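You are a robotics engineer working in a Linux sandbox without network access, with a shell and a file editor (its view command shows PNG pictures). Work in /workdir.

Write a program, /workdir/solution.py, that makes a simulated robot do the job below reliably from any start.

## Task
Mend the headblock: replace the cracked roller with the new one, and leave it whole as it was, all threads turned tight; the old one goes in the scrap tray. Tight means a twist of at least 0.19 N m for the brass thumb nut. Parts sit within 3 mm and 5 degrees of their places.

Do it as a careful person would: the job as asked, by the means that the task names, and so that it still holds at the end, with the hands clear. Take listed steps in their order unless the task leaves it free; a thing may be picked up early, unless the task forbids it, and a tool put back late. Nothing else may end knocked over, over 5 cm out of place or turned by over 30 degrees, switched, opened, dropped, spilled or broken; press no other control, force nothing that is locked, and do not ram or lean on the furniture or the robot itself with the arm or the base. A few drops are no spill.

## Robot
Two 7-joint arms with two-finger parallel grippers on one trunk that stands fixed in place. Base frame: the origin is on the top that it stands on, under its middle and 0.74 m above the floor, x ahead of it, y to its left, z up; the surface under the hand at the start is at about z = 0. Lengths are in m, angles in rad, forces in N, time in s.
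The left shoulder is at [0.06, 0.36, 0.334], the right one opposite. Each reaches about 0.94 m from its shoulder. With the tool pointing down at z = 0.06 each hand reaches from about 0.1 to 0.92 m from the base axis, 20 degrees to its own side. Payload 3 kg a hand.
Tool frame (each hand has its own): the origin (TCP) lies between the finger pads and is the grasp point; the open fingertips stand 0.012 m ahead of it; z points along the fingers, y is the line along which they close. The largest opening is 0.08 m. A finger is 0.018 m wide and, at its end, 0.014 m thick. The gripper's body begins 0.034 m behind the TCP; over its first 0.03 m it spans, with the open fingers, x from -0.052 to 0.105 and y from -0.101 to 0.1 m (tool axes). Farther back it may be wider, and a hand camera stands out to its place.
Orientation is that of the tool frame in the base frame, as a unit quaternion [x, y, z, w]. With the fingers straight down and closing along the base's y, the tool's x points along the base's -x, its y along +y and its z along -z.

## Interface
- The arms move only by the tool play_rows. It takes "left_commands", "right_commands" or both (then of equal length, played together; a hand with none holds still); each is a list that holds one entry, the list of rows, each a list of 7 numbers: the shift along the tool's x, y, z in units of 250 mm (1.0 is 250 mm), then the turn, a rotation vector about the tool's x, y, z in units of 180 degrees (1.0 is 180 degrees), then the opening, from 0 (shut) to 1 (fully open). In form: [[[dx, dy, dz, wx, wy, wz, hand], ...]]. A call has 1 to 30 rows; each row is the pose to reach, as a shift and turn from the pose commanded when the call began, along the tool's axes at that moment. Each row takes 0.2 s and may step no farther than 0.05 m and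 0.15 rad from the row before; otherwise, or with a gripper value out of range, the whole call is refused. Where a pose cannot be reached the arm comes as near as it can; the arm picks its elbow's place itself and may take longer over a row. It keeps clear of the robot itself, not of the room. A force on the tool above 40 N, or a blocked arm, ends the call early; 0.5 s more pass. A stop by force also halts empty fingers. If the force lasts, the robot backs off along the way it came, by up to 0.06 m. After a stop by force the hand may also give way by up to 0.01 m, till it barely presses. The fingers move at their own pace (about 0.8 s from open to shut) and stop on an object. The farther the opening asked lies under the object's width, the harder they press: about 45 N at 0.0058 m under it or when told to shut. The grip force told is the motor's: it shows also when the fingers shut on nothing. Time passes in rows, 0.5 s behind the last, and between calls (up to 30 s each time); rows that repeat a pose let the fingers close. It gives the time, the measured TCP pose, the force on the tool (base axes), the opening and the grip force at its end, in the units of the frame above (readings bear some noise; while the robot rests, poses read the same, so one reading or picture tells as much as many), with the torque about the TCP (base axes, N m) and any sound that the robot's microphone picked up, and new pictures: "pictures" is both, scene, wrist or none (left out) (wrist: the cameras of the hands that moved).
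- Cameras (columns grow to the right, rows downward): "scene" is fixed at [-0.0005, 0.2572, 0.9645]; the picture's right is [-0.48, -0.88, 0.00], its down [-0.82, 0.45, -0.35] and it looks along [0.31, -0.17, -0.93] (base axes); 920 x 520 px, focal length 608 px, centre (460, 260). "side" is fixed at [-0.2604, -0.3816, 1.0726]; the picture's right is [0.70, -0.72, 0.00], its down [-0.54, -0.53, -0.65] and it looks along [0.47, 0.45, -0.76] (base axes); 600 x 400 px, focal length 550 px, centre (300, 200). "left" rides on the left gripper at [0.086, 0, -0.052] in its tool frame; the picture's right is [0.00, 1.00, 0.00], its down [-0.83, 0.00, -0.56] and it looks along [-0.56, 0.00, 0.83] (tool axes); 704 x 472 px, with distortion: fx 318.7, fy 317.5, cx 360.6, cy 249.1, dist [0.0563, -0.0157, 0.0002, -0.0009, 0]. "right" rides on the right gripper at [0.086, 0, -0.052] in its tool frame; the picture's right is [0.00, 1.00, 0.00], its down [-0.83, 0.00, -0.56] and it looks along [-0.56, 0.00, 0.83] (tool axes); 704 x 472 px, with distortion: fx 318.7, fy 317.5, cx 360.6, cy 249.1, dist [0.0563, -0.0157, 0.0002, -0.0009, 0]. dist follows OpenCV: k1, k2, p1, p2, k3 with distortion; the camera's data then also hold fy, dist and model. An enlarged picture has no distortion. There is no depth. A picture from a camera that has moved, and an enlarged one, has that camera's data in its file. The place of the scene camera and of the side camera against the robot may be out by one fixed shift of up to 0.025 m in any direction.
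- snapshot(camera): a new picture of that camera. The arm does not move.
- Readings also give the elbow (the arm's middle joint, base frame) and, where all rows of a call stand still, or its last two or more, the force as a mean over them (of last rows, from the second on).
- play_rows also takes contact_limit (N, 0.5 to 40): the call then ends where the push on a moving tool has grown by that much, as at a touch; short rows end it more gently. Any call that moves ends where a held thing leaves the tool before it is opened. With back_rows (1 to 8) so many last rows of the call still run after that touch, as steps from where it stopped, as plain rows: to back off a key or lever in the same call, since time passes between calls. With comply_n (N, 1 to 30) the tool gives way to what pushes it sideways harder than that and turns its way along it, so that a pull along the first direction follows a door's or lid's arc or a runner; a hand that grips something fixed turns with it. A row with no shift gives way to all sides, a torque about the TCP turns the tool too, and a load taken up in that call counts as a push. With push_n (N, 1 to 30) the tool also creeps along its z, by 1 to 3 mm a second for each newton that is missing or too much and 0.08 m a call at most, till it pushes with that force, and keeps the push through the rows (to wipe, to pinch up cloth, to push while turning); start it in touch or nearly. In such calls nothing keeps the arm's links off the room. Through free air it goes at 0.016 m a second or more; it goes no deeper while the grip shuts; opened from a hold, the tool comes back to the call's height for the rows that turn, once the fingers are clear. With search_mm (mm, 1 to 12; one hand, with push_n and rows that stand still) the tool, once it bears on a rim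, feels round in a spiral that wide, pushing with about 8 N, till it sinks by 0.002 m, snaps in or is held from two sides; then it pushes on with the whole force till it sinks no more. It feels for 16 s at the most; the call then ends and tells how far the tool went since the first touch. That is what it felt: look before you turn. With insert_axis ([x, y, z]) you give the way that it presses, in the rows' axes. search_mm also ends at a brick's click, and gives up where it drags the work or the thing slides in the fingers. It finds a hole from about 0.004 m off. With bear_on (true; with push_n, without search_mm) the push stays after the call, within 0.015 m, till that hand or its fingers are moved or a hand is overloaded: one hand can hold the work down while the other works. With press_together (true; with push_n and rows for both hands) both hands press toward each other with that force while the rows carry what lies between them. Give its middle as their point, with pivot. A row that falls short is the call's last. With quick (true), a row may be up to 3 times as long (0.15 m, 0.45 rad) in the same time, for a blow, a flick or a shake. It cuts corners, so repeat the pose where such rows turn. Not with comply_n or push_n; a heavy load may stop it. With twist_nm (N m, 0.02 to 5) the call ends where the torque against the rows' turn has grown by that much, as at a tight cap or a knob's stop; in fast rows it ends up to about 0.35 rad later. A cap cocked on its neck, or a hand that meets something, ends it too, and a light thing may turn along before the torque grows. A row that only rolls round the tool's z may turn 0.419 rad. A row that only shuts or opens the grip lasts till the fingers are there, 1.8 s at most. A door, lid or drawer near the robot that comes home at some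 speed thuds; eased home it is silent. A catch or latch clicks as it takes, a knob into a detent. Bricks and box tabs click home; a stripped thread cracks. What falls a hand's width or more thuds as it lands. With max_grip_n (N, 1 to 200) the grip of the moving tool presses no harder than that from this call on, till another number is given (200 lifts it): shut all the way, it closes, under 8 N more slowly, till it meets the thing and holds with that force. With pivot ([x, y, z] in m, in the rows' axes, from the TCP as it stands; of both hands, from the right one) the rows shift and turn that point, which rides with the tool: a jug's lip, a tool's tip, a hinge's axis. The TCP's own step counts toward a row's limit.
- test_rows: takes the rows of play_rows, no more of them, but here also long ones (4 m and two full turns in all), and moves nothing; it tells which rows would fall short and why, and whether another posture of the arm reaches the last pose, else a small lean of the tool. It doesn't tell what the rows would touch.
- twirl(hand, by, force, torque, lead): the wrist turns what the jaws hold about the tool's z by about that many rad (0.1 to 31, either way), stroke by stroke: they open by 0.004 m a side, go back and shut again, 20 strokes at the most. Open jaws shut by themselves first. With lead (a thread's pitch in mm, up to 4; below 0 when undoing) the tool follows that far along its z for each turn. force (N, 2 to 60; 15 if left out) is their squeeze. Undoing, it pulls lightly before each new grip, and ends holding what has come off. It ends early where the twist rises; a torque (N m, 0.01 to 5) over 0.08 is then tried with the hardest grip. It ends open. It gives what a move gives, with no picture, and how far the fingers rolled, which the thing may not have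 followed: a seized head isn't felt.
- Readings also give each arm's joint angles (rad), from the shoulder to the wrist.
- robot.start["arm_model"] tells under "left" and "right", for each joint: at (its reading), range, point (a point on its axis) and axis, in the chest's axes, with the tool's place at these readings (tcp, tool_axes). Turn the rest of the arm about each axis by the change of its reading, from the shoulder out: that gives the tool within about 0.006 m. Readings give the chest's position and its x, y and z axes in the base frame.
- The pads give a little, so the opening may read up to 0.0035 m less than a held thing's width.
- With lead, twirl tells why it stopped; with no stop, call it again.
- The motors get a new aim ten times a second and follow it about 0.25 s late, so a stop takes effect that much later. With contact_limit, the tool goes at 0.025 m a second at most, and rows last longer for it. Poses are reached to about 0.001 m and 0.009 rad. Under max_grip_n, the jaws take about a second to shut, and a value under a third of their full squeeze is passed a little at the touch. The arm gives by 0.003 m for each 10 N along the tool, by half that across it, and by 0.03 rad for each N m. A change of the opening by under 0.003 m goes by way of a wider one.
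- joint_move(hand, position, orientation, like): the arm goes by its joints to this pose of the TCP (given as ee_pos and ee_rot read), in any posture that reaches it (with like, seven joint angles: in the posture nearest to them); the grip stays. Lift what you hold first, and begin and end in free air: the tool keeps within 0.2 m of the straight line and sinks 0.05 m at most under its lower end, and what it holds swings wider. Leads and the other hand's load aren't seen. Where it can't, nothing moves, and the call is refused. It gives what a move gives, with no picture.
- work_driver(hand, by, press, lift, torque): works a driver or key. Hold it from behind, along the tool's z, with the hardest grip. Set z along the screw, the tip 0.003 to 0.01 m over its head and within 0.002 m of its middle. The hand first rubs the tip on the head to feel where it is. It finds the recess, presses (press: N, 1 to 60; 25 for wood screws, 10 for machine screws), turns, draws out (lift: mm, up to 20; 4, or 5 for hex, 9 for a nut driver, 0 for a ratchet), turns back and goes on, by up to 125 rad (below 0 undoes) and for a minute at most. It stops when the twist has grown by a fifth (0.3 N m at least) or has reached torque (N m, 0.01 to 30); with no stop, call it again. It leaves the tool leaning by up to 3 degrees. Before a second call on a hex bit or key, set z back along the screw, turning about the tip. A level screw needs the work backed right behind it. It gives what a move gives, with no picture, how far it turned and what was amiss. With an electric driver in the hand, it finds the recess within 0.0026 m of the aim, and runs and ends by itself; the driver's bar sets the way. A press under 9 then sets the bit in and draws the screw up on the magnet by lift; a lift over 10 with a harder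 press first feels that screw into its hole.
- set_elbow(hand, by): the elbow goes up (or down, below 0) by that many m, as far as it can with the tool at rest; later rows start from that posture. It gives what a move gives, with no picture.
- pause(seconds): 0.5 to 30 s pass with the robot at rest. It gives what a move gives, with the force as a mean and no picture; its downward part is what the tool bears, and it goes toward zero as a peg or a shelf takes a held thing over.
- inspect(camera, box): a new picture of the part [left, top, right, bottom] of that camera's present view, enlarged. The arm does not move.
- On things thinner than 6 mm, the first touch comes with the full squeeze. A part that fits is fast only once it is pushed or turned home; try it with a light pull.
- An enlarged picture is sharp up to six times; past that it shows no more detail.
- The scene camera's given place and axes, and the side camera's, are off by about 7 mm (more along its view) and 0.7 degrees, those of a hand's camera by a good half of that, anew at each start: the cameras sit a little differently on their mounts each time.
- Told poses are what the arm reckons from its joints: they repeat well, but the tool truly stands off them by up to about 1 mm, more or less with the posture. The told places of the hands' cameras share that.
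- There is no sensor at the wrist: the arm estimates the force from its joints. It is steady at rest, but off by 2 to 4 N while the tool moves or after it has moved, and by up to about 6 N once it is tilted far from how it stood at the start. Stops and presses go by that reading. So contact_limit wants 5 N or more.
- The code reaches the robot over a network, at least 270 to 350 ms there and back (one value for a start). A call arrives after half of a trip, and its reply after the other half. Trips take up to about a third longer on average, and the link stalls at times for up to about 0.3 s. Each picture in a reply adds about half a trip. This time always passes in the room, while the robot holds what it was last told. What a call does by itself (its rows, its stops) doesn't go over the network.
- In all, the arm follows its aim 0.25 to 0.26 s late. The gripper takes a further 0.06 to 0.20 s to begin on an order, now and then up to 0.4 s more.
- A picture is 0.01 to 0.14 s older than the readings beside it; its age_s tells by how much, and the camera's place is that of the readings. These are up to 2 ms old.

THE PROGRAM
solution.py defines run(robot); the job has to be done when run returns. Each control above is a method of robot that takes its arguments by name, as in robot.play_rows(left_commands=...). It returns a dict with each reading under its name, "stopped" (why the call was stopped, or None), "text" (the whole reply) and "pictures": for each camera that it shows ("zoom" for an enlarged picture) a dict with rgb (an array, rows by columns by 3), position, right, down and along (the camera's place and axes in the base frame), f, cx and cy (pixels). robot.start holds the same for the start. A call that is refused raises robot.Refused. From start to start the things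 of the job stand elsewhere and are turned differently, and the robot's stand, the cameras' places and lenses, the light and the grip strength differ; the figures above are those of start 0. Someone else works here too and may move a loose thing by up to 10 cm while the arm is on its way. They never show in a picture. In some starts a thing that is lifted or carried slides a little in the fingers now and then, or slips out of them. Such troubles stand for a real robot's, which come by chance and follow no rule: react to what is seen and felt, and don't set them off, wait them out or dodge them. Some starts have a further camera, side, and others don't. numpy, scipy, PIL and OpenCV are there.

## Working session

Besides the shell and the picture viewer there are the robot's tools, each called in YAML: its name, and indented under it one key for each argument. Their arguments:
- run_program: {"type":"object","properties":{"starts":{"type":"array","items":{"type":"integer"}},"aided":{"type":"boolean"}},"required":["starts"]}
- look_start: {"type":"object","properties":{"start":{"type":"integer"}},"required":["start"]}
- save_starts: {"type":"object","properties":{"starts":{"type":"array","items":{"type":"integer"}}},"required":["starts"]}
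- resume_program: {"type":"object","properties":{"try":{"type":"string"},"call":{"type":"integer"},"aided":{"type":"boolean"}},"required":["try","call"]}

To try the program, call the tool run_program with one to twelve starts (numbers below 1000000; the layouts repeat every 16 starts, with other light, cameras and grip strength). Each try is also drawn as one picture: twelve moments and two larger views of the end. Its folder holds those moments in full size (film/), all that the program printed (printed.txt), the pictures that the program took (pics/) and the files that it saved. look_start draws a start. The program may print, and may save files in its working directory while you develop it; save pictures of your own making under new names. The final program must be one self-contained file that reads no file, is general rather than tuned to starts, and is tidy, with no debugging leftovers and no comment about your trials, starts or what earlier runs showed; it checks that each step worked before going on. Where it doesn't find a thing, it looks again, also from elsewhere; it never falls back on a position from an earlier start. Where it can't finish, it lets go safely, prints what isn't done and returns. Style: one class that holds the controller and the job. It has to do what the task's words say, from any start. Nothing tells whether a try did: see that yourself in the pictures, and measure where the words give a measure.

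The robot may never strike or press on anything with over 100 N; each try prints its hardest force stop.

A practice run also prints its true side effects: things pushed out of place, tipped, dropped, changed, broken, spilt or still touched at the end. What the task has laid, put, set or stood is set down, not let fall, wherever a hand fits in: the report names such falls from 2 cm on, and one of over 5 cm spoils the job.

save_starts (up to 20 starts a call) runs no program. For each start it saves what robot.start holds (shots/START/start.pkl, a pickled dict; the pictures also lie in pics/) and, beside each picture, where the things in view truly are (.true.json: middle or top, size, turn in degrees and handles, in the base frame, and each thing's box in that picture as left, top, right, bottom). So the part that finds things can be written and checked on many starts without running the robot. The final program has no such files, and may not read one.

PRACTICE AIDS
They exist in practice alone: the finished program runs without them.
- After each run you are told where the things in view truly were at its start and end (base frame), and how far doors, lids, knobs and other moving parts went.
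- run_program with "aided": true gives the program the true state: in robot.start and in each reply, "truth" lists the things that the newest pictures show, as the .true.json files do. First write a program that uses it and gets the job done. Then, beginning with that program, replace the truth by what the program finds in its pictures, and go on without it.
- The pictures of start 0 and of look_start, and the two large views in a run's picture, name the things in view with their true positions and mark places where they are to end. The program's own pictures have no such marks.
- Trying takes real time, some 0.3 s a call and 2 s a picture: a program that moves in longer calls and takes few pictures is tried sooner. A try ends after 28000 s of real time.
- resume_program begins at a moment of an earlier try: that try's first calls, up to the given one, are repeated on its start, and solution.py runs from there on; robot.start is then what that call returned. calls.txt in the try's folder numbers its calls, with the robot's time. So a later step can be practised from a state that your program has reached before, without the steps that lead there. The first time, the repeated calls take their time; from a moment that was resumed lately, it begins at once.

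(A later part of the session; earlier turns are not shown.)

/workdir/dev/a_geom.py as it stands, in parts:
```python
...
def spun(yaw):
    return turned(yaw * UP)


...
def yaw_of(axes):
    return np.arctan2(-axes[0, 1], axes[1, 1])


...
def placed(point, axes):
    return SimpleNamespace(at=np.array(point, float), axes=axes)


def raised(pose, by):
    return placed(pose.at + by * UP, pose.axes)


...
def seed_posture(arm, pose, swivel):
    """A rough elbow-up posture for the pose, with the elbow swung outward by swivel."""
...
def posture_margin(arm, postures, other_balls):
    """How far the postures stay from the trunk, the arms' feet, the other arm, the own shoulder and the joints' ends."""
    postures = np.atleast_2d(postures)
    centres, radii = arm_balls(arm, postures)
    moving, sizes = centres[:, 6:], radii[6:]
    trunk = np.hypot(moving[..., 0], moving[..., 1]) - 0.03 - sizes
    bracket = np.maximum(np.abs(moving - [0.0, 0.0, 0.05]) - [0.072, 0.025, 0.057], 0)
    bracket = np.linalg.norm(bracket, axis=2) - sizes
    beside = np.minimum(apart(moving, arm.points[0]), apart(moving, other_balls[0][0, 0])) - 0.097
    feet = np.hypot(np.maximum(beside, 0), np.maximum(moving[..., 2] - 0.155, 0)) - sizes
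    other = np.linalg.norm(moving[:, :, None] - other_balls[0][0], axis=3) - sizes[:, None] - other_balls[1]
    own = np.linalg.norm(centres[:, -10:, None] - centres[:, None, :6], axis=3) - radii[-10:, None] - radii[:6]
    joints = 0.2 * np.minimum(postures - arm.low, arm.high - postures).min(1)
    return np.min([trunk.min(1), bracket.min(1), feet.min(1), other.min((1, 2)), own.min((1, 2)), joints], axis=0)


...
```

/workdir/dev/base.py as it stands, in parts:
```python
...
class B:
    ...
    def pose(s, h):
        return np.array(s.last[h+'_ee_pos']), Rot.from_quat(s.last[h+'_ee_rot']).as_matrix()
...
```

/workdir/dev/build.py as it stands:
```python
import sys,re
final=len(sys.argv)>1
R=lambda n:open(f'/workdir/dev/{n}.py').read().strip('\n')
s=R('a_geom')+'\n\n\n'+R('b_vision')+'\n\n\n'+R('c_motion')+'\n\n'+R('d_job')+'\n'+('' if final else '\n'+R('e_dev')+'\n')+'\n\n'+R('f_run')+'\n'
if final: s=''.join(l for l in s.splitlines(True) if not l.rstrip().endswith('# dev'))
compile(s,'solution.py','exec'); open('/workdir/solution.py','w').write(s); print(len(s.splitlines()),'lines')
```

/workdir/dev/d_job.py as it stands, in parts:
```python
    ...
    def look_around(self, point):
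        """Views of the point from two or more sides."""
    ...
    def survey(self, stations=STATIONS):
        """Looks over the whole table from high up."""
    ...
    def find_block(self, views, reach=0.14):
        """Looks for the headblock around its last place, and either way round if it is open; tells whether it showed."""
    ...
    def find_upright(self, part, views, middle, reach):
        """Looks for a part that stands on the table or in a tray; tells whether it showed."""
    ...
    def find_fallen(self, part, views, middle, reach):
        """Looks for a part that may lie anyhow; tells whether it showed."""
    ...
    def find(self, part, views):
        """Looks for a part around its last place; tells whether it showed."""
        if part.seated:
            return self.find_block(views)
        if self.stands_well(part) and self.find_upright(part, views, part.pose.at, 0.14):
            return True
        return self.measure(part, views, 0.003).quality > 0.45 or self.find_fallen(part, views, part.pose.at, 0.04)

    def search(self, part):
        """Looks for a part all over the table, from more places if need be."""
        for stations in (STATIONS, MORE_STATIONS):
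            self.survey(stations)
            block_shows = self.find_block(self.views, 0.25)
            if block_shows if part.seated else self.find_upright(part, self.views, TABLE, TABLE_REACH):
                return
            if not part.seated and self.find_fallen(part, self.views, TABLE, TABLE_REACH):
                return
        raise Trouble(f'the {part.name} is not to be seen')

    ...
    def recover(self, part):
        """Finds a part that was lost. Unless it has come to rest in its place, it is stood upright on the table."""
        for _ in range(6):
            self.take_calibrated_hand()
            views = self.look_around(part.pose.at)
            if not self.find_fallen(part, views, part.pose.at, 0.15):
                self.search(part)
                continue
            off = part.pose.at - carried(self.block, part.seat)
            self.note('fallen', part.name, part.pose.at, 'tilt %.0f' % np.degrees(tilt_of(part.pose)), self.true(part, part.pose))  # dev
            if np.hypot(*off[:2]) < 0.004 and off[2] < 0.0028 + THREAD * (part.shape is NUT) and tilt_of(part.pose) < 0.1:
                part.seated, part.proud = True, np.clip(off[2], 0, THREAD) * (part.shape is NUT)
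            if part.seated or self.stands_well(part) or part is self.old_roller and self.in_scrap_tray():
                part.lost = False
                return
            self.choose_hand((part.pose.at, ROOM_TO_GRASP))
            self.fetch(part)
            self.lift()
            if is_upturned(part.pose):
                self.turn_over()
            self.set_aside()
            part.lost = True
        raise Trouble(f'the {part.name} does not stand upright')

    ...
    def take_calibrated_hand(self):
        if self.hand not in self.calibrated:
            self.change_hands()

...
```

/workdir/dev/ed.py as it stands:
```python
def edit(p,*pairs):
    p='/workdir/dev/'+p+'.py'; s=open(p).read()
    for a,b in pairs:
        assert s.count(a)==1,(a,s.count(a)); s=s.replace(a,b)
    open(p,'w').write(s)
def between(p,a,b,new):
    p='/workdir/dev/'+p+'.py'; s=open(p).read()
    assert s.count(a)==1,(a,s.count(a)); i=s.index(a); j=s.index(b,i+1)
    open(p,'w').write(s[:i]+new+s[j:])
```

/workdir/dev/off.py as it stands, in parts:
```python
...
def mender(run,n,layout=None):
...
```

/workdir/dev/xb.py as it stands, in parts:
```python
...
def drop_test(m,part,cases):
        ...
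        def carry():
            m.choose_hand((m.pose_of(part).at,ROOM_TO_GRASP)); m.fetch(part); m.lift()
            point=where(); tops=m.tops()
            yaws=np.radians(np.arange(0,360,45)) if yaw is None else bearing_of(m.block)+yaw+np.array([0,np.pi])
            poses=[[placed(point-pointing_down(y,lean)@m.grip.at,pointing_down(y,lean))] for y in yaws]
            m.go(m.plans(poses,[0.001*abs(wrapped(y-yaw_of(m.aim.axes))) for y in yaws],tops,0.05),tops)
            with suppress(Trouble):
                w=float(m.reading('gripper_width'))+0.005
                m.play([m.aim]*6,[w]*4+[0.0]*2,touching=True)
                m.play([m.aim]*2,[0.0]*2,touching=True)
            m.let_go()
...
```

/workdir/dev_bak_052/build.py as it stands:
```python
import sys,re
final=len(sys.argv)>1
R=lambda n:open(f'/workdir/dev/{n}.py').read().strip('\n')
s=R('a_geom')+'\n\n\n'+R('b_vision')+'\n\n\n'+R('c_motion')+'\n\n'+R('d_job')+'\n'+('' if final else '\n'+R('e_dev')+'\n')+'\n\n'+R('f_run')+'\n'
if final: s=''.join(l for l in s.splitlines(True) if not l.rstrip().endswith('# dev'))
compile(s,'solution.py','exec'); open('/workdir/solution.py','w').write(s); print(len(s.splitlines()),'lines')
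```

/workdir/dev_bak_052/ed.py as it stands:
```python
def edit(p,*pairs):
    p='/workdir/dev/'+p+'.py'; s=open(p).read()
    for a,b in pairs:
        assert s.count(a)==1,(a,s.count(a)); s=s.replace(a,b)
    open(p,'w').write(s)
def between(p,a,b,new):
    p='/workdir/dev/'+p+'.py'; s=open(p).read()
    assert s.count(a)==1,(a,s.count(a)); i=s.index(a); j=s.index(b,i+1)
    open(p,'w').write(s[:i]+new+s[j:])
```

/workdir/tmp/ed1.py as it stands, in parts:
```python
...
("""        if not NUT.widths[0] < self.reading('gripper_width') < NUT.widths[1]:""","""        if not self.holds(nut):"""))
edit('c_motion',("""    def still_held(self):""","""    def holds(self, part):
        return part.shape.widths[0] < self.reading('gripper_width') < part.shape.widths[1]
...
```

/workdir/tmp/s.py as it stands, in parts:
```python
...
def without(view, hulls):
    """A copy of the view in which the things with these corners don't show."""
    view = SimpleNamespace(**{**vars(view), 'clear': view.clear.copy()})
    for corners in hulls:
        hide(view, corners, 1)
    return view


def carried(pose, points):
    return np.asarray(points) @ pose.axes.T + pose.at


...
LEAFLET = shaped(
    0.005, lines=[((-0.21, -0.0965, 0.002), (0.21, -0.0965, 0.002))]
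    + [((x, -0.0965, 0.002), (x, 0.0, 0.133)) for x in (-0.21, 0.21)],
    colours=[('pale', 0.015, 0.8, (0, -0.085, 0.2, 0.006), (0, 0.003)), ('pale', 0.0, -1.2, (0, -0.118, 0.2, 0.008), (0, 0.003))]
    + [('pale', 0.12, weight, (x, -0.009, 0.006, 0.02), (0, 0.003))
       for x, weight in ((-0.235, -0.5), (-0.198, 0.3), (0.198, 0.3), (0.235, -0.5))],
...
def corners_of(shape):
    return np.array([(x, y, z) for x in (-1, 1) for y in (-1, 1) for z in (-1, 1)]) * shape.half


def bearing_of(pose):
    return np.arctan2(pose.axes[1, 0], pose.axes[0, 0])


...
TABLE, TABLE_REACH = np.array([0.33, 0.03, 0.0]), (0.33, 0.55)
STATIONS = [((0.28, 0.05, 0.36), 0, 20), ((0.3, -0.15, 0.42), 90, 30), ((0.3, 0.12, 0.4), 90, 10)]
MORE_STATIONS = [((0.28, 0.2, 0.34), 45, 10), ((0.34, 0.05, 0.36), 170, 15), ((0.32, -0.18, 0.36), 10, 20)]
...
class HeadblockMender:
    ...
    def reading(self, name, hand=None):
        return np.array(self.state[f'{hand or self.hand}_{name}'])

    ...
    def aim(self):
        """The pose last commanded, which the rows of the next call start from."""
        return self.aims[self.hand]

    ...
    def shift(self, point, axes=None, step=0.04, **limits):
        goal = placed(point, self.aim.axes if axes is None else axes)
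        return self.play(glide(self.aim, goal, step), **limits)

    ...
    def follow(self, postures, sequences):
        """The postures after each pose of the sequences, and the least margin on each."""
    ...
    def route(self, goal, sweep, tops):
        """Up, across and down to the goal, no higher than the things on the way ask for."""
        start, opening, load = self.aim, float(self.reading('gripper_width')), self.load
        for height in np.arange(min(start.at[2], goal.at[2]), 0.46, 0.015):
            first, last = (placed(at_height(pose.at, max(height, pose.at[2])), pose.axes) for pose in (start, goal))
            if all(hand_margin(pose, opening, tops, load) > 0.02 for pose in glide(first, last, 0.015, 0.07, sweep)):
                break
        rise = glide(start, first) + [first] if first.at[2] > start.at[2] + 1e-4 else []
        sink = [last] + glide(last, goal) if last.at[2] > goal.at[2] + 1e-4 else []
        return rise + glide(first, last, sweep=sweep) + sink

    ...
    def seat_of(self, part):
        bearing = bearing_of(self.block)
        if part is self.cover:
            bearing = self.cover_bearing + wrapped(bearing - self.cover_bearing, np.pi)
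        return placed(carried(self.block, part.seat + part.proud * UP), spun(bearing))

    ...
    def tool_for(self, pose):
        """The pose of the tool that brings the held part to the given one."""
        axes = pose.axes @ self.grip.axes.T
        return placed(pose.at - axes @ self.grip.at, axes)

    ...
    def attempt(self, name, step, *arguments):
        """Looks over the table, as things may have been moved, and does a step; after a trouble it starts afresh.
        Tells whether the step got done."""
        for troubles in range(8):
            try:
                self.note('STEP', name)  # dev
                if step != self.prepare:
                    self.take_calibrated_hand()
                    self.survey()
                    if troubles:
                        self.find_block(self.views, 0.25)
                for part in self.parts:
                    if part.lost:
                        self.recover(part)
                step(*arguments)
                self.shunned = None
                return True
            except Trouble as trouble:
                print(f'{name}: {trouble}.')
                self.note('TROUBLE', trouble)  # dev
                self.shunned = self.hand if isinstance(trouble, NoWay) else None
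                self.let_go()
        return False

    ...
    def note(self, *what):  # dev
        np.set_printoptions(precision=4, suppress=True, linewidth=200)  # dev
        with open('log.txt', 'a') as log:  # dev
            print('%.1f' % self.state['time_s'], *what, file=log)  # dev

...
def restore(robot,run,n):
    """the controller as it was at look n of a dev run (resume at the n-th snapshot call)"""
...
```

```bash
cd /workdir; cat dev/b_vision.py
```

```text
# ---------------------------------------------------------------- pictures

def ramp(value, low, high):
    return np.clip((value - low) / (high - low), 0, 1)


def shades_of(rgb):
    """For each colour of interest, how much each pixel has it (0 to 1), judged against the grey table."""
    logs = np.log(rgb + 4)
    sample = logs[::6, ::6].reshape(-1, 3)
    grey = (np.abs(np.diff(sample, axis=1)).max(1) < 0.2) & (sample.mean(1) > 3.8) & (sample.mean(1) < 5.15)
    red, green, blue = np.moveaxis(logs - np.median(sample[grey] if grey.any() else sample, axis=0), 2, 0)
    warm, yellow, light = red - green, green - blue, (red + green + blue) / 3
    tint = np.maximum(np.abs(warm), np.abs(yellow))
    glare = ramp(rgb.max(2), 225, 245)
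    cream = ramp(light, 0.1, 0.3) * np.maximum(ramp(warm + yellow, 0.03, 0.08), glare) * ramp(tint, 0.3, 0.2)
    pale = ramp(light + np.clip(warm + yellow, -0.1, 0.15), 0.22, 0.36) * ramp(tint, 0.3, 0.2)
    return {
        'brass': ramp(yellow, 0.2, 0.4) * ramp(yellow - warm, 0.05, 0.2) * ramp(warm, -0.15, -0.03),
        'brown': ramp(yellow, 0.15, 0.25) * ramp(warm, 0.15, 0.25) * ramp(warm, 0.8, 0.6),
        'red': ramp(warm, 0.55, 0.8), 'green': ramp(warm, -0.25, -0.45) * ramp(yellow, 0.1, 0.3),
        'dark': ramp(light, -0.55, -0.9) * ramp(tint, 0.45, 0.3), 'cream': cream, 'pale': pale,
        'table': ramp(tint, 0.14, 0.1) * ramp(light, -1.0, -0.8) * ramp(light, 0.7, 0.55) * (1 - cream)}


def view_of(picture, mount):
    """A picture with its camera. The error of the mount (turn, shift) is shared by all views of a hand."""
    rgb = cv2.GaussianBlur(picture['rgb'].astype(np.float32), (0, 0), 0.7)
    axes = Rotation.from_matrix(np.array([picture[name] for name in ('right', 'down', 'along')]).T).as_matrix()
    return SimpleNamespace(
        rgb=rgb, told=placed(picture['position'], axes), mount=mount, shades=shades_of(rgb),
        focal=np.array([picture['f'], picture.get('fy', picture['f'])]),
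        middle=np.array([picture['cx'], picture['cy']]), lens=np.array(picture.get('dist', np.zeros(5))),
        clear=np.ones(rgb.shape[:2], np.float32))


def eye_of(view):
    return placed(view.told.at + view.told.axes @ view.mount[3:], view.told.axes @ turned(view.mount[:3]))


def project(view, points):
    """The pixels of the points; far outside the picture for those that the lens doesn't take in."""
    eye = eye_of(view)
    local = (points - eye.at) @ eye.axes
    x, y = np.moveaxis(local[..., :2] / np.maximum(local[..., 2:], 1e-4), -1, 0)
    k1, k2, p1, p2, k3 = view.lens
    square = np.minimum(x * x + y * y, 2.5)
    radial = 1 + square * (k1 + square * (k2 + square * k3))
    bent = np.stack([x * radial + 2 * p1 * x * y + p2 * (square + 2 * x * x),
                     y * radial + 2 * p2 * x * y + p1 * (square + 2 * y * y)], -1)
    return np.where((square < 2.5)[..., None], bent * view.focal + view.middle, -1e3)


def sampled(image, pixels):
    grid = np.ascontiguousarray(pixels if pixels.ndim == 3 else pixels[None], np.float32)
    values = cv2.remap(image, grid, None, cv2.INTER_LINEAR)
    return values if pixels.ndim == 3 else values[0]


def hide(view, points, border=4):
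    """Marks what lies behind the hull of the points as not seen."""
    pixels = project(view, points)
    pixels = pixels[pixels[:, 0] > -999]
    if len(pixels) > 2:
        hull = cv2.convexHull(np.round(pixels).astype(np.int32))
        cv2.fillConvexPoly(view.clear, hull, 0)
        cv2.polylines(view.clear, [hull], True, 0, 2 * border)


def without(view, hulls):
    """A copy of the view in which the things with these corners don't show."""
    view = SimpleNamespace(**{**vars(view), 'clear': view.clear.copy()})
    for corners in hulls:
        hide(view, corners, 1)
    return view


def carried(pose, points):
    return np.asarray(points) @ pose.axes.T + pose.at


# ---------------------------------------------------------------- fitting shapes to the edges in pictures

def edges_of(shape, eye):
    """Points and directions of the edges that show from the eye, in the shape's own frame."""
    shape = shape.underside if eye[2] < 0 and shape.underside else shape
    points, directions = [], []

    def spacing(point):
        return np.linalg.norm(point - eye) / 130

    def arc(middle, radius, start, end):
        count = int(np.ceil(radius * (end - start) / spacing(middle))) + 1
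        angles = start + (end - start) * (np.arange(count) + 0.5) / count
        outward = np.stack([np.cos(angles), np.sin(angles), 0 * angles], 1)
        points.append(middle + radius * outward)
        directions.append(np.cross(UP, outward))

    def line(start, end):
        length = np.linalg.norm(end - start)
        count = int(length / (1.5 * spacing((start + end) / 2))) + 1
        points.append(start + np.outer((np.arange(count) + 0.5) / count, end - start))
        directions.append(np.tile((end - start) / length, (count, 1)))

    for x, y, radius, low, high in shape.rounds:
        toward = np.arctan2(eye[1] - y, eye[0] - x)
        half = np.arccos(radius / max(radius, np.hypot(eye[0] - x, eye[1] - y)))
        for z, whole in ((low, eye[2] < low), (high, eye[2] > high)):
            if whole or half > 0.5:
                arc(np.array([x, y, z]), radius, toward - (np.pi if whole else half), toward + (np.pi if whole else half))
        if half > 0.5:
            for side in (toward - half, toward + half):
                line(np.array([x, y, low]) + radius * heading(side), np.array([x, y, high]) + radius * heading(side))
    for x, y, radius, z in shape.rings:
        if eye[2] / z > 1:
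            arc(np.array([x, y, z]), radius, 0, 2 * np.pi)
    for start, end in shape.lines:
        line(np.array(start), np.array(end))
    for start, end in shape.skirts:
        outward = at_height(np.add(start, end) / 2, 0)
        if (eye - start) @ outward > 0:
            line(np.array(start), np.array(end))
    return np.vstack(points), np.vstack(directions)


def probe(view, shape, pose, reach):
    """The contrast across the shape's edges within reach pixels, and how each edge moves with the pose and mount."""
    eye = eye_of(view)
    points, directions = edges_of(shape, (eye.at - pose.at) @ pose.axes)
    points, directions = carried(pose, points), directions @ pose.axes.T
    pixels = project(view, points)
    inside = sampled(view.clear, pixels) > 0.99
    inside &= (pixels > 4).all(1) & (pixels < np.array(view.clear.shape[::-1]) - 5).all(1)
    if inside.sum() < 6:
        return None
    points, directions, pixels = points[inside], directions[inside], pixels[inside]
    rates = np.stack([project(view, points + 1e-5 * axis) - pixels for axis in np.eye(3)], 2) / 1e-5
    along = (rates @ directions[..., None])[..., 0]
    along /= np.linalg.norm(along, axis=1, keepdims=True) + 1e-9
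    across = along[:, ::-1] * [1, -1]
    rate = (across[:, None] @ rates)[:, 0]
    strip = pixels[:, None] + np.arange(-reach - 1, reach + 2)[:, None] * across[:, None]
    before, middle, after = (sampled(view.rgb, strip + side * along[:, None]) for side in (-1, 0, 1))
    colours = before + middle + after
    change = np.linalg.norm(colours[:, 2:] - colours[:, :-2], axis=2) / 3
    sideways = np.linalg.norm(after - before, axis=2)[:, 1:-1]
    contrast = np.maximum(change - sideways, 0) / (np.linalg.norm(middle, axis=2).mean(1, keepdims=True) + 60)
    return SimpleNamespace(
        change=change, contrast=contrast * sampled(view.clear, strip[:, 1:-1]),
        by_pose=np.hstack([rate, np.cross(points - pose.at, rate)]),
        by_mount=-np.hstack([np.cross(points - eye.at, rate) @ eye.axes, rate @ eye.axes]))


def firmness(contrast):
    return contrast / (contrast + 0.06)


def nudged(pose, change):
    return placed(pose.at + change[:3], turned(change[3:]) @ pose.axes)


def gap_between(first, second):
    return np.concatenate([second.at - first.at, first.axes @ turn_between(first.axes, second.axes)])


def sweep(views, shape, pose, spans, frame=np.eye(3), reach=18):
    """The pose within the spans (three shifts, three turns) at which the shape's edges meet most contrast."""
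    probes = [found for found in (probe(view, shape, pose, reach) for view in views) if found]
    if not probes:
        return pose
    rates, firm = np.vstack([p.by_pose for p in probes]), firmness(np.vstack([p.contrast for p in probes]))
    best, dice = np.zeros(6), np.random.default_rng(0)
    for scale in (1.0, 0.35, 0.12):
        tries = best + scale * dice.uniform(-1, 1, (1200, 6)) * spans @ np.kron(np.eye(2), frame.T)
        tries[0] = best
        offsets = np.round(tries @ rates.T).astype(int)
        scores = firm[np.arange(len(firm)), np.clip(offsets + reach, 0, 2 * reach)] * (np.abs(offsets) <= reach)
        best = tries[scores.sum(1).argmax()]
    return nudged(pose, best)


def matched(found):
    """For each probed edge, how many pixels off the likeliest edge in the picture is, and its weight."""
    reach = found.change.shape[1] // 2
    before, peak, after = found.change[:, :-2], found.change[:, 1:-1], found.change[:, 2:]
    offsets = np.arange(1 - reach, reach) + 0.5 * (before - after) / np.minimum(before - 2 * peak + after, -1e-6)
    firm = firmness(found.contrast[:, 1:-1]) * ((peak >= before) & (peak > after))
    choice = np.arange(len(firm)), (firm / (1 + (np.clip(offsets, -9, 9) / 2) ** 2)).argmax(1)
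    return np.clip(offsets[choice], -reach, reach), firm[choice]


def fit(views, shape, pose, spreads, frame=np.eye(3), rounds=4):
    """The pose that lays the shape's edges on those in the pictures, with the number (support) and the share
    (quality) of edges that agree. The spreads tell how far it may stray: three shifts and three turns in the frame."""
    basis = np.kron(np.eye(2), frame) * spreads
    away, support, quality = np.zeros(6), 0.0, 0.0
    for _ in range(rounds):
        probes = [found for found in (probe(view, shape, pose, 4) for view in views) if found]
        if not probes:
            break
        offsets, firm = np.hstack([matched(found) for found in probes])
        rates, step = np.vstack([found.by_pose for found in probes]) @ basis, np.zeros(6)
        for _ in range(5):
            weights = firm / (1 + ((offsets - rates @ step) / 0.6) ** 2) ** 2
            step = np.linalg.solve(rates.T * weights @ rates + np.eye(6), rates.T * weights @ offsets - away)
        away, pose = away + step, nudged(pose, basis @ step)
        support = np.sum((np.abs(offsets - rates @ step) < 1) * ramp(firm, 0.2, 0.5))
        quality = support / max(len(firm), 30)
    return SimpleNamespace(at=pose.at, axes=pose.axes, support=support, quality=quality)


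def refined(views, shape, pose, span, rise=0.0002, turn=0.0, tilt=0.0):
    """The pose near the given one that suits the edges best. What may be tilted may also be turned."""
    turn = turn or tilt
    near = sweep(views, shape, pose, (span, span, rise, tilt, tilt, turn))
    return fit(views, shape, near, (0.003, 0.003, rise, tilt, tilt, turn))


def in_fingers(view, shape, tool, grip):
    """The pose of a held part, which may have slid along the fingers or tipped between them since it had that grip."""
    spreads, spans = (0.0006, 0.0003, 0.003, 0.002, 0.04, 0.008), (0.001, 0, 0.003, 0, 0.6 * shape.wobble, 0)
    best = fit([view], shape, joined(tool, grip), spreads, tool.axes)
    steps = min(round(0.5 / shape.wobble), 4)
    for tip in sorted(np.arange(-steps, steps + 1) * shape.wobble, key=abs):
        for slide in (0, 0.005, 0.01, -0.005) if best.quality < 0.75 - 0.3 * abs(tip) else ():
            guess = joined(tool, placed(grip.at + (0, 0, slide), turned([0, tip, 0]) @ grip.axes))
            found = fit([view], shape, sweep([view], shape, guess, spans, tool.axes), spreads, tool.axes)
            best = found if found.quality > best.quality + 0.03 else best
    return best


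def calibrate(views, shape, guesses):
    """Corrects the views' mount so that the shape, guessed in each view, stands on the table in one place in all."""
    pose, mount = placed(at_height(guesses[0].at, 0), guesses[0].axes), views[0].mount
    scales = np.array([0.01] * 3 + [0.006] * 3 + [0.02, 0.02, 0, 0, 0, 0.1])
    away = np.concatenate([mount / scales[:6], np.zeros(6)])
    from_eye = [within(eye_of(view), fit([view], shape, guess, [0.005] * 3 + [0.02] * 3, rounds=6))
                for view, guess in zip(views, guesses)]
    for rough in (True, True, False, False, False, False):
        owns = [joined(eye_of(view), own) if rough else pose for view, own in zip(views, from_eye)]
        probes = [(found, own) for view, own in zip(views, owns) if (found := probe(view, shape, own, 4))]
        offsets, firm = np.hstack([matched(found) for found, _ in probes])
        offsets += np.concatenate([found.by_pose @ gap_between(pose, own) for found, own in probes])
        rates = np.vstack([np.hstack([found.by_mount, found.by_pose]) for found, _ in probes]) * scales
        step = np.zeros(12)
        for width in (30, 8, 4, 2, 1) if rough else (1, 0.8, 0.8):
            weights = 0.2 * firm / (1 + ((offsets - rates @ step) / width) ** 2)
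            step = np.linalg.solve(rates.T * weights @ rates + np.eye(12), rates.T * weights @ offsets - away)
        away += step
        mount += (step * scales)[:6]
        pose = nudged(pose, (step * scales)[6:])
    return pose


# ---------------------------------------------------------------- finding things by their colours

def overhead(views, shade, grid):
    """How much the views, on average, show the shade at the grid's points."""
    total = seen = np.zeros(grid.shape[:2])
    for view in views:
        pixels = project(view, grid)
        clear = sampled(view.clear, pixels)
        total, seen = total + clear * sampled(view.shades[shade], pixels), seen + clear
    return (total / np.maximum(seen, 1)).astype(np.float32)


def likely_poses(views, shape, middle, reach, yaws):
    """The upright poses at the middle's height, within reach of it, where the shape's colours show best."""
    cell = shape.cell
    radius = max(np.hypot(abs(x) + hx, abs(y) + hy) + ring[1] for _, _, _, (x, y, hx, hy), ring in shape.colours)
    rim = int(np.ceil(radius / cell))
    xs, ys = (centre + cell * np.arange(-rim - int(far / cell), rim + int(far / cell) + 1)
              for centre, far in zip(middle, np.broadcast_to(reach, 2)))
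    plane = np.stack([*np.meshgrid(xs, ys, indexing='ij'), np.full((len(xs), len(ys)), middle[2])], -1)
    maps = {(shade, z): overhead(views, shade, plane + z * UP) for shade, z in {patch[:2] for patch in shape.colours}}
    around = cell * np.stack(np.meshgrid(*[np.arange(-rim, rim + 1)] * 2, indexing='ij'), -1)
    scores = []
    for yaw in yaws:
        local, kernels = around @ spun(yaw)[:2, :2], dict.fromkeys(maps, 0)
        for shade, z, weight, (x, y, hx, hy), (inner, outer) in shape.colours:
            distance = np.linalg.norm(np.maximum(np.abs(local - [x, y]) - [hx, hy], 0), axis=2)
            region = (distance >= inner) & (distance <= outer)
            kernels[shade, z] = kernels[shade, z] + weight * region / region.sum()
        scores.append(sum(cv2.filter2D(maps[key], -1, kernels[key].astype(np.float32)) for key in maps))
    scores = np.array(scores)[:, rim:-rim, rim:-rim]
    peaks = np.argwhere((scores == ndimage.maximum_filter(scores, (5, 11, 11))) & (scores > 0.15))
    peaks = sorted(peaks, key=lambda peak: -scores[tuple(peak)])[:4]
    return [(scores[turn, row, column], placed(plane[row + rim, column + rim], spun(yaws[turn])))
            for turn, row, column in peaks]


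def sightings(views, shape, middle, reach, yaws, rise=0.0002):
    """The likely poses, fitted to the edges, best first; each has a merit from its colours and edges."""
    found = []
    for score, pose in likely_poses(views, shape, middle, reach, yaws):
        for turn in (0.1, 0.03):
            pose = refined(views, shape, pose, 1.5 * shape.cell, rise, turn * (len(yaws) > 1))
        pose.colour, pose.merit = score, score * pose.quality
        found.append(pose)
    return sorted(found, key=lambda pose: -pose.merit)


def right_side_up(views, shape, pose):
    """The pose or the one turned over, whichever suits the edges better. A roller is alike either way."""
    other = placed(pose.at + 0.004 * (shape is NUT) * pose.axes[:, 2], pose.axes @ turned([np.pi, 0, 0]))
    both = sorted((pose, other), key=tilt_of)
    if shape is NEW_ROLLER or shape is OLD_ROLLER:
        return both[0]
    span, turn, handicap = (0.006, 0.03, 0.85) if shape is COVER else (0.002, 0.0, 1.0)
    upright, upturned = (refined(views, shape, pose, span, 0.002, turn, 0.03) for pose in both)
    return upturned if upturned.quality > handicap * upright.quality else upright


def is_borne(shape, pose, tops, slack):
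    """Whether a part could rest at the pose: not sunk in the table, and not above all that is under it."""
    bottom = pose.at[2] - depth_of(shape, pose.axes)
    return -slack < bottom < tops[over(tops, shape, pose, slack), 2].max(initial=0) + slack


def tumbled(views, shape, middle, reach, tops):
    """Like sightings, for a part that may lie in any attitude, on the table or on the tops."""
    spots = [spot for height in np.arange(0, 0.075, 0.008)
             for spot in likely_poses(views, shape.blob, at_height(middle, shape.half[2] + height), reach, shape.yaws)]
    chosen = []
    for score, pose in sorted(spots, key=lambda spot: -spot[0]):
        if is_borne(shape, pose, tops, 0.018) and all(np.linalg.norm(pose.at - other.at) > 0.02 for _, other in chosen):
            chosen.append((score, pose))
    found, turn = [], 0.05 * (len(shape.yaws) > 1)
    for score, spot in chosen[:5]:
        poses = [refined(views, shape, placed(spot.at, spot.axes @ turned(tilt)), 0.006, 0.007, turn, shape.wobble)
                 for tilt in shape.tilts]
        for keep, span, share in ((6, 0.004, 0.7), (2, 0.002, 0.3)):
            poses = [refined(views, shape, pose, span, span, share * turn, share * shape.wobble)
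                     for pose in sorted(poses, key=lambda pose: -pose.quality)[:keep]]
        pose = max(poses, key=lambda pose: pose.quality)
        pose.colour, pose.merit = score, min(score, 0.6) / 0.6 * pose.quality
        found.append(pose)
    return sorted((pose for pose in found if is_borne(shape, pose, tops, 0.008)), key=lambda pose: -pose.merit)


# ---------------------------------------------------------------- the things
# Each shape has its origin in its middle (fixed things: on the table) and z up. Its edges are
# rounds (x, y, radius, low, high), rings (x, y, radius, z) and lines; its colours are patches
# (shade, z, weight, box, range of distance from the box); its tops are points to keep clear of.

def frame_lines(half_x, half_y, z, x=0.0, y=0.0, corner=0.0):
    return [((x - half_x + corner, y + side * half_y, z), (x + half_x - corner, y + side * half_y, z)) for side in (-1, 1)] \
        + [((x + side * half_x, y - half_y + corner, z), (x + side * half_x, y + half_y - corner, z)) for side in (-1, 1)]


def slab(half_x, half_y, z, x=0.0, y=0.0):
    xs, ys = (np.linspace(-half, half, int(half / 0.005) + 2) for half in (half_x, half_y))
    return np.array([(x + along, y + across, z) for along in xs for across in ys])


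def disc(radius, z, x=0.0, y=0.0):
    return np.array([(x, y, z) + radius * heading(angle) for angle in np.linspace(0, 2 * np.pi, int(800 * radius) + 5)])


def shaped(cell=0.002, rounds=(), rings=(), lines=(), skirts=(), underside=None, **more):
    return SimpleNamespace(cell=cell, rounds=rounds, rings=rings, lines=lines, skirts=skirts, underside=underside, **more)


def tray_shape(shade, half_x, half_y, height):
    box = (0, 0, half_x - 0.008, half_y - 0.008)
    rim = [np.linspace(start, end, 15) for start, end in frame_lines(half_x - 0.002, half_y - 0.002, height)]
    return shaped(0.004, lines=frame_lines(half_x, half_y, height, corner=0.012),
                  colours=[(shade, 0.6 * height, 1, box, (0, 0.003)), (shade, 0.6 * height, -1.5, box, (0.02, 0.035))],
                  tops=np.vstack(rim + [slab(half_x, half_y, TRAY_FLOOR)]), half=(half_x, half_y))


def round_part(shade, radius, half_height, steepest, **more):
    tilts = [tilt * heading(way) for tilt in np.arange(0, steepest + 0.1, np.pi / 6)
             for way in np.linspace(0, 2 * np.pi, max(1, round(12 * np.sin(tilt))), endpoint=False)]
    blob = shaped(colours=[(shade, 0.0, 1, POINT, (0, 0.75 * radius)), (shade, 0.0, -1, POINT, (1.6 * radius, 2.1 * radius))])
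    return shaped(tops=disc(radius, half_height), half=(radius, radius, half_height),
                  blob=blob, yaws=(0.0,), tilts=tilts, wobble=0.27, **more)


def roller_shape(shade):
    return round_part(
        shade, 0.016, 0.01, np.pi / 2, widths=(0.028, 0.034), rounds=[(0, 0, 0.016, -0.01, 0.01)],
        rings=[(0, 0, radius, z) for radius in (0.003, 0.007) for z in (-0.0102, 0.0102)],
        colours=[('brass', 0.01, 0.6, POINT, (0.003, 0.0065)), ('brass', 0.01, -0.6, POINT, (0.01, 0.016)),
                 (shade, 0.01, 0.6, POINT, (0.009, 0.014)), (shade, 0.0, -0.4, POINT, (0.03, 0.04))])


def closed_block(nuts):
    """The headblock with its cover on, and with the given nuts: the middle of each, or None where it is off."""
    on = [nut for nut in nuts if nut is not None]
    off = [stud for stud, nut in zip(STUDS, nuts) if nut is None]
    return shaped(
        0.004, lines=frame_lines(0.094, 0.025, 0.058), skirts=frame_lines(0.094, 0.025, 0.047)[:2],
        rounds=[(x, y, 0.01325, z - 0.003, z + 0.007) for x, y, z in on] + [(x, y, 0.0029, 0.059, 0.069) for x, y, _ in off],
        rings=[(x, y, 0.00315, z + 0.007) for x, y, z in on] + [(x, y, 0.002, 0.07) for x, y, _ in off],
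        colours=[('cream', 0.058, 1 - 0.25 * len(on), (0, 0, 0.085 - 0.015 * len(on), 0.016), (0, 0.003)),
                 ('cream', 0.058, -0.5, (0, 0, 0.085, 0.016), (0.02, 0.032))]
        + [('brass', z + 0.004, 0.3, (x, y, 0, 0), (0, 0.011)) for x, y, z in on])


POINT = (0, 0, 0, 0)
TRAY_FLOOR = 0.004
STUDS = np.array([[0.078, 0.0, 0.0], [-0.078, 0.0, 0.0]])
SPINDLE = np.array([0.036, -0.012, 0.0])
NUT_SEAT, COVER_SEAT, ROLLER_SEAT = 0.065, 0.0525, 0.034
NUT = round_part(
    'brass', 0.0135, 0.007, np.pi, widths=(0.0225, 0.0285),
    rounds=[(0, 0, 0.01325, -0.003, 0.007)], rings=[(0, 0, 0.00315, z) for z in (-0.007, 0.007)],
    colours=[('brass', 0.004, 1, POINT, (0.005, 0.012)), ('brass', 0.004, -1, POINT, (0.02, 0.028))])
NEW_ROLLER, OLD_ROLLER = roller_shape('dark'), roller_shape('brown')
COVER = shaped(
    0.004, lines=frame_lines(0.094, 0.025, 0.0055), skirts=frame_lines(0.094, 0.025, -0.0055)[:2],
    rings=[(x, y, 0.0038, 0.0055) for x, y, _ in STUDS],
    colours=[('cream', 0.0055, 1, (0, 0, 0.085, 0.016), (0, 0.003)), ('cream', 0.0055, -1, (0, 0, 0.085, 0.016), (0.02, 0.032))],
    tops=slab(0.094, 0.025, 0.0055), half=(0.094, 0.025, 0.0055), widths=(0.046, 0.053), wobble=0.07,
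    yaws=np.radians(np.arange(0, 180, 5)), tilts=[(x, y, 0) for x in (-0.25, 0, 0.25) for y in np.linspace(-0.39, 0.39, 7)])
COVER.blob = COVER
COVER.underside = shaped(
    lines=frame_lines(0.094, 0.025, -0.0055)[:2] + frame_lines(0.094, 0.022, -0.0055)[:2] + frame_lines(0.094, 0.022, 0.0025)[2:]
    + [side for x, y, _ in STUDS for side in pairwise(disc(0.0038, 0.0025, x, y))],
    skirts=frame_lines(0.094, 0.025, 0.0055)[:2])
STUD = shaped(rounds=[(0, 0, 0.0029, 0.059, 0.069)], rings=[(0, 0, 0.002, 0.07)])
BLOCK = shaped(
    0.003, rings=[(x, y, 0.007, 0.054) for x, y, _ in STUDS] + [(x, y, 0.002, 0.07) for x, y, _ in STUDS]
    + [(0.08, -0.036, 0.005, 0.038), (-0.07, -0.036, 0.005, 0.038), (0.036, 0.0095, 0.0076, 0.022)],
    rounds=[(x, y, 0.0029, 0.055, 0.069) for x, y, _ in STUDS],
    lines=frame_lines(0.1, 0.055, 0.016) + sum((frame_lines(0.0085, 0.015, 0.022, x, 0.006) for x in (-0.054, -0.033, -0.012)), []),
    colours=[('brass', 0.022, 1.4, (-0.033, 0.006, 0.028, 0.013), (0, 0.002)),
             ('brass', 0.022, -2, (-0.033, 0.006, 0.028, 0.013), (0.01, 0.022)),
             ('brass', 0.022, 0.3, (0.036, 0.0095, 0, 0), (0, 0.008)),
             ('table', 0.016, 0.3, (0, -0.035, 0.06, 0.008), (0, 0.002)), ('cream', 0.016, -1, (0, 0, 0.09, 0.045), (0, 0.002))],
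    tops=np.vstack([slab(0.1, 0.055, 0.016), slab(0.03, 0.012, 0.04, -0.033, 0.004), disc(0.003, 0.046, 0.036, 0.0095),
                    disc(0.003, 0.049, *SPINDLE[:2]), disc(0.005, 0.038, 0.08, -0.036), disc(0.005, 0.038, -0.07, -0.036)]
                   + [disc(radius, z, x, y) for x, y, _ in STUDS for radius, z in ((0.007, 0.054), (0.003, 0.07))]),
    half=(0.1, 0.055))
SCRAP_TRAY, SPARES_TRAY = tray_shape('red', 0.064, 0.054, 0.028), tray_shape('green', 0.069, 0.0535, 0.012)
LEAFLET = shaped(
    0.005, lines=[((-0.21, -0.0965, 0.002), (0.21, -0.0965, 0.002))]
    + [((x, -0.0965, 0.002), (x, 0.0, 0.133)) for x in (-0.21, 0.21)],
    colours=[('pale', 0.015, 0.8, (0, -0.085, 0.2, 0.006), (0, 0.003)), ('pale', 0.0, -1.2, (0, -0.118, 0.2, 0.008), (0, 0.003))]
    + [('pale', 0.12, weight, (x, -0.009, 0.006, 0.02), (0, 0.003))
       for x, weight in ((-0.235, -0.5), (-0.198, 0.3), (0.198, 0.3), (0.235, -0.5))],
    tops=np.array([(x, y, min(0.16 + 1.373 * y, 0.28)) for x, y, _ in slab(0.225, 0.112, 0)]), half=(0.21, 0.0965))


def finger_corners(opening, side):
    """A finger's corners in the tool's frame."""
    return np.array([(x, side * (opening / 2 + y), z) for x in (-0.011, 0.011)
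                     for y, z in ((0, 0.012), (0.015, 0.012), (0, -0.012), (0.04, -0.02), (0.02, -0.04), (0.06, -0.04))])


def corners_of(shape):
    return np.array([(x, y, z) for x in (-1, 1) for y in (-1, 1) for z in (-1, 1)]) * shape.half


def bearing_of(pose):
    return np.arctan2(pose.axes[1, 0], pose.axes[0, 0])


def tilt_of(pose):
    return np.arccos(np.clip(pose.axes[2, 2], -1, 1))


def is_upturned(pose):
    return tilt_of(pose) > 2.3


def depth_of(shape, axes):
    """How far a part with these axes reaches down below its middle."""
    return np.hypot(*axes[2, :2] * shape.half[:2]) + abs(axes[2, 2]) * shape.half[2]


def over(points, shape, pose, border=0.0):
    """Which points are over the shape's footprint."""
    return (np.abs(((points - pose.at) @ spun(bearing_of(pose)))[..., :2]) < np.array(shape.half[:2]) + border).all(-1)


ROOM = np.stack(np.meshgrid(np.arange(0.0, 0.65, 0.01), np.arange(-0.55, 0.62, 0.01), np.arange(0, 0.11, 0.015),
                            indexing='ij'), -1)


def shows(view, points, shade):
    """Whether the points that the view takes in have that shade, nearly all."""
    pixels = project(view, points)
    clear = sampled(view.clear, pixels) > 0.99
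    return np.sum(sampled(view.shades[shade], pixels)[clear] < 0.3) <= 0.2 * clear.sum()


def seen_empty(view, leaflet):
    """The points of ROOM through which the view shows bare table. The leaflet's paper can look like it."""
    view = without(view, [carried(leaflet, LEAFLET.tops)] if leaflet else [])
    pixels = project(view, ROOM.reshape(len(ROOM), -1, 3))
    return (sampled(view.shades['table'] * view.clear, pixels) > 0.5).reshape(ROOM.shape[:3])
```

```bash
cd /workdir; cat > tmp/t1.py <<'E'
exec(open('dev/off.py').read())
m=mender('054_start249',63)
part=m.cover
seat=m.seat_of(part)
for hand in ('right','left'):
  m.hand=hand
  if hand=='left':
      m.state=dict(m.state); m.state['right_joint angles']=m.state['left_joint angles']
  for flip in (0,np.pi):
    tool=m.tool_for(placed(seat.at,spun(bearing_of(seat)+flip)))
    seq=[raised(tool,0.05),raised(tool,0.03),tool]
    sw=np.array([-0.4,0,0.4,0.8])
    v,mg=m.follow(np.array([seed_posture(m.arm,seq[0],s) for s in sw]),[seq]*4)
    print(hand,np.degrees(yaw_of(tool.axes)).round(),mg.round(4), v[-1][mg.argmax()].round(2))
E
python3 tmp/t1.py
```

```text
right -73.0 [-0.0767 -0.067  -0.0634 -0.0044] [ 0.38  0.3   0.74  2.7  -0.76  0.29 -3.16]
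right 107.0 [-0.0046 -0.0046 -0.0046 -0.0046] [ 0.81  0.22  0.4   2.74 -0.4   0.22 -0.28]
left -73.0 [-0.0045 -0.0044 -0.0042 -0.0044] [ 0.77  0.18  0.41  2.8  -0.4   0.19  0.29]
left 107.0 [-0.0046 -0.0046 -0.0044 -0.0046] [ 0.77  0.18  0.41  2.8  -0.4   0.19 -2.86]
```

```bash
cd /workdir; python3 - <<'E'
import sys; sys.path.insert(0,'dev')
from ed import *
edit('a_geom',("    bracket = np.linalg.norm(bracket, axis=2) - sizes\n","    bracket = np.linalg.norm(bracket, axis=2) - sizes\n    bracket = np.where(bracket < 0, 0.5 * bracket, bracket)\n"))
edit('c_motion',("""        start, opening, load = self.aim, float(self.reading('gripper_width')), self.load
""","""        start, opening, load = self.aim, float(self.reading('gripper_width')), self.load
        load = load and (*load[:4], load[4] + 0.25 * load[2])
"""),('''"""Up, across and down to the goal, no higher than the things on the way ask for."""''','''"""Up, across and down to the goal, no higher than the things on the way ask for, should the load dip."""'''))
edit('d_job',('''    def search(self, part):
        """Looks for a part all over the table, from more places if need be."""
        for stations in (STATIONS, MORE_STATIONS):
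            self.survey(stations)
            block_shows = self.find_block(self.views, 0.25)
            if block_shows if part.seated else self.find_upright(part, self.views, TABLE, TABLE_REACH):
                return
            if not part.seated and self.find_fallen(part, self.views, TABLE, TABLE_REACH):
                return
''','''    def search(self, part, not_at=()):
        """Looks for a part all over the table, from more places if need be, but not at the poses that proved wrong."""
        for stations in (STATIONS, MORE_STATIONS):
            self.survey(stations)
            if self.find_block(self.views, 0.25) and part.seated:
                return
            hulls = [carried(pose, 1.5 * corners_of(part.shape)) for pose in not_at]
            hulls += [carried(self.leaflet, LEAFLET.tops)] if self.leaflet else []
            views = [without(view, hulls) for view in self.views]
            if not part.seated and any(find(part, views, TABLE, TABLE_REACH) for find in (self.find_upright, self.find_fallen)):
                return
'''),
('''        for _ in range(6):
            self.take_calibrated_hand()
            views = self.look_around(part.pose.at)
            if not self.find_fallen(part, views, part.pose.at, 0.15):
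                self.search(part)
                continue
''','''        not_at = []
        for _ in range(6):
            self.take_calibrated_hand()
            if not self.find_fallen(part, self.look_around(part.pose.at), part.pose.at, 0.15):
                self.search(part, not_at[1:])
                not_at.append(part.pose)
                continue
'''))
E
grep -n "not_at" dev/d_job.py
```

```text
192:    def search(self, part, not_at=()):
198:            hulls = [carried(pose, 1.5 * corners_of(part.shape)) for pose in not_at]
515:        not_at = []
519:                self.search(part, not_at[1:])
520:                not_at.append(part.pose)
```

```bash
cd /workdir; python3 - <<'E'
import sys; sys.path.insert(0,'dev')
from ed import *
edit('d_job',("        not_at = []\n","        tried = []\n"),("""                self.search(part, not_at[1:])
                not_at.append(part.pose)
""","""                self.search(part, tried)
                tried.append(part.pose)
"""),
("def search(self, part, not_at=()):","def search(self, part, tried=()):"),("but not at the poses that proved wrong.","but not at the poses already tried."),("for pose in not_at]","for pose in tried]"),
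("""            except Trouble as trouble:
                print(f'{name}: {trouble}.')
                self.note('TROUBLE', trouble)  # dev
""","""            except Exception as trouble:
                print(f'{name}: {trouble}.')
                self.note('TROUBLE', trouble)  # dev
                if not isinstance(trouble, Trouble): import traceback; traceback.print_exc(); self.note('CRASH', traceback.format_exc())  # dev
"""),
('''        with suppress(Trouble):
            if self.held and not self.held.seated:
                self.shift(self.aim.at + 0.03''','''        with suppress(Exception):
            if self.held and not self.held.seated:
                self.shift(self.aim.at + 0.03'''))
E
python3 dev/build.py; python3 dev/undef.py; cat dev/xb.py; grep -v sight runs/054_start252/log.txt | tail -32 | cut -c1-170; grep snapshot runs/054_start252/calls.txt | sed -n '24,28p'
```

```text
1876 lines
undefined set()
no attr {'__dict__'}
unused methods {'mend', '__init__'}
unused {'run'}

def bare(robot,layout,hand='right',opening=0.0):
    import pickle
    m=HeadblockMender.__new__(HeadblockMender)
    st=pickle.load(open(f'/workdir/shots/{layout}/start.pkl','rb'))
    m.robot=robot; m.state=robot.start; m.hand=hand
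    m.arms={h:read_arm(st,h) for h in SIDE}
    m.aims={h:m.measured(h) for h in SIDE}; m.openings={h:opening for h in SIDE}; m.held=None; m.doubt={h:1 for h in SIDE}
    np.set_printoptions(precision=2,suppress=True,linewidth=200)
    return m

def restore(robot,run,n):
    """the controller as it was at look n of a dev run (resume at the n-th snapshot call)"""
    import pickle
    S=[]
    with open(f'/workdir/runs/{run}/states.pkl','rb') as f:
        with suppress(EOFError):
            while True: S.append(pickle.load(f))
    st=[s for s in S if s['shot']==n][0]
    m=HeadblockMender.__new__(HeadblockMender); m.squeeze=None; m.bumps=np.zeros((0,3)); m.offsets={h:np.zeros(3) for h in SIDE}; m.camera_log={h:[] for h in SIDE}; m.__dict__.update(st); m.robot=robot; m.views=[]
    if 'tools' not in st: m.take_readings(m.state)
    m.empty=np.unpackbits(st['empty'])[:ROOM[...,0].size].reshape(ROOM.shape[:3]).astype(bool)
    start=pickle.load(open(f'/workdir/shots/{int(run.split("start")[1])%16}/start.pkl','rb'))
    m.arms={h:read_arm(start,h) for h in SIDE}
    for p in m.parts: p.shape={'nut':NUT,'cover':COVER,'cracked roller':OLD_ROLLER,'new roller':NEW_ROLLER}[p.name]
    np.set_printoptions(precision=3,suppress=True,linewidth=200)
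    return m

def drop_test(m,part,cases):
    """cases: (tag, function giving the point, lean)"""
    for tag,where,yaw,lean in cases:
        t0=m.state['time_s']; m.note('CASE',tag)
        def carry():
            m.choose_hand((m.pose_of(part).at,ROOM_TO_GRASP)); m.fetch(part); m.lift()
            point=where(); tops=m.tops()
            yaws=np.radians(np.arange(0,360,45)) if yaw is None else bearing_of(m.block)+yaw+np.array([0,np.pi])
            poses=[[placed(point-pointing_down(y,lean)@m.grip.at,pointing_down(y,lean))] for y in yaws]
            m.go(m.plans(poses,[0.001*abs(wrapped(y-yaw_of(m.aim.axes))) for y in yaws],tops,0.05),tops)
            with suppress(Trouble):
                w=float(m.reading('gripper_width'))+0.005
                m.play([m.aim]*6,[w]*4+[0.0]*2,touching=True)
                m.play([m.aim]*2,[0.0]*2,touching=True)
            m.let_go()
        if not m.attempt('carry',carry): break
        t1=m.state['time_s']
        m.survey(); m.find_block(m.views,0.25)
        ok=m.attempt('recover',lambda:None)
        m.look()
        print(tag,'OK' if ok else 'FAILED','%.0f+%.0f s'%(t1-t0,m.state['time_s']-t1),'seated' if part.seated else part.pose.at,m.true(part,m.pose_of(part)),flush=True)
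        if not ok: break
374.6 plan 64 margin 0.028 room 0.015 [0.0996 0.1094 0.0188] yaw -120 lean 0.00
377.7 stop stopped in row 8 (right hand): the held thing left the tool; the commanded pose is now the measured one [0.1347 0.0955 0.0781] [0.0996 0.1094 0.0548] [ 0.9 -1.
377.7 TROUBLE the nut slipped out of the fingers
379.1 STEP take off the second nut
389.6 look 25 [0.2798 0.0496 0.3601] [-0.6 -0.6]
393.9 look 26 [ 0.3    -0.1499  0.4207] [-0.6 -0.6]
396.9 look 27 [0.2992 0.1204 0.3998] [-0.6 -0.6]
396.9 block q 0.92 s 407 [0.2498 0.1221 0.0003] [-0.0513 -0.3851  0.2506] turn 0.09 
396.9 plan 0 margin 0.039 room 0.098 [0.135  0.0961 0.16  ] yaw 90 lean 0.00
401.7 look 28 [0.1348 0.0963 0.1598] [-0.6 -0.6]
401.7 plan 0 margin 0.039 room 0.108 [0.135  0.0961 0.16  ] yaw 170 lean 0.00
405.5 look 29 [0.1347 0.0962 0.1596] [-0.7 -0.6]
405.5 plan 0 margin 0.036 room 0.108 [0.135  0.0961 0.16  ] yaw 10 lean 0.00
411.0 look 30 [0.1351 0.0966 0.1602] [-0.7 -0.6]
421.0 look 31 [0.2803 0.0504 0.3601] [-0.6 -0.6]
425.3 look 32 [ 0.3    -0.1498  0.4201] [-0.7 -0.6]
428.5 look 33 [0.3    0.1205 0.4004] [-0.7 -0.6]
428.5 block q 0.91 s 404 [0.2499 0.1225 0.0003] [0.0772 0.3697 0.2835] turn -0.01 
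437.5 look 34 [0.2802 0.2004 0.3402] [-0.7 -0.6]
442.7 look 35 [0.3397 0.0494 0.36  ] [-0.7 -0.6]
448.6 look 36 [ 0.3197 -0.1801  0.3596] [-0.7 -0.6]
448.6 block q 0.81 s 427 [ 0.2501  0.1224 -0.    ] [ 0.1684 -0.0641 -0.0046] turn 0.09 
448.6 plan 0 margin 0.155 room 0.028 [ 0.5781 -0.502   0.16  ] yaw 10 lean 0.00
457.9 look 37 [ 0.579  -0.502   0.1608] [-0.7 -0.6]
457.9 plan 0 margin 0.155 room 0.028 [ 0.5781 -0.502   0.16  ] yaw 90 lean 0.00
461.6 look 38 [ 0.5784 -0.5019  0.1598] [-0.7 -0.6]
461.6 plan 0 margin 0.155 room 0.030 [ 0.5781 -0.502   0.16  ] yaw -70 lean 0.00
467.2 look 39 [ 0.5779 -0.5024  0.1598] [-0.7 -0.6]
480.1 look 40 [0.2802 0.0508 0.3587] [-0.7 -0.6]
484.4 look 41 [ 0.3001 -0.1506  0.4196] [-0.7 -0.6]
487.5 look 42 [0.3002 0.1203 0.3999] [-0.7 -0.6]
487.5 block q 0.90 s 402 [0.2499 0.1223 0.0001] [-0.1518 -0.1537  0.1217] turn -0.09 
123 372.4 s snapshot
132 390.0 s snapshot
135 394.2 s snapshot
138 397.3 s snapshot
141 402.0 s snapshot
```

```bash
cd /workdir
cat > dev/x2.py <<'E'
def run(robot):
    m = restore(robot, '054_start252', 27)
    ok = m.attempt('x', lambda: None)
    print(ok, [(p.name, p.seated, p.lost, p.pose and p.pose.at) for p in m.parts])
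E
dev/xp
```

```text
(no output)
```

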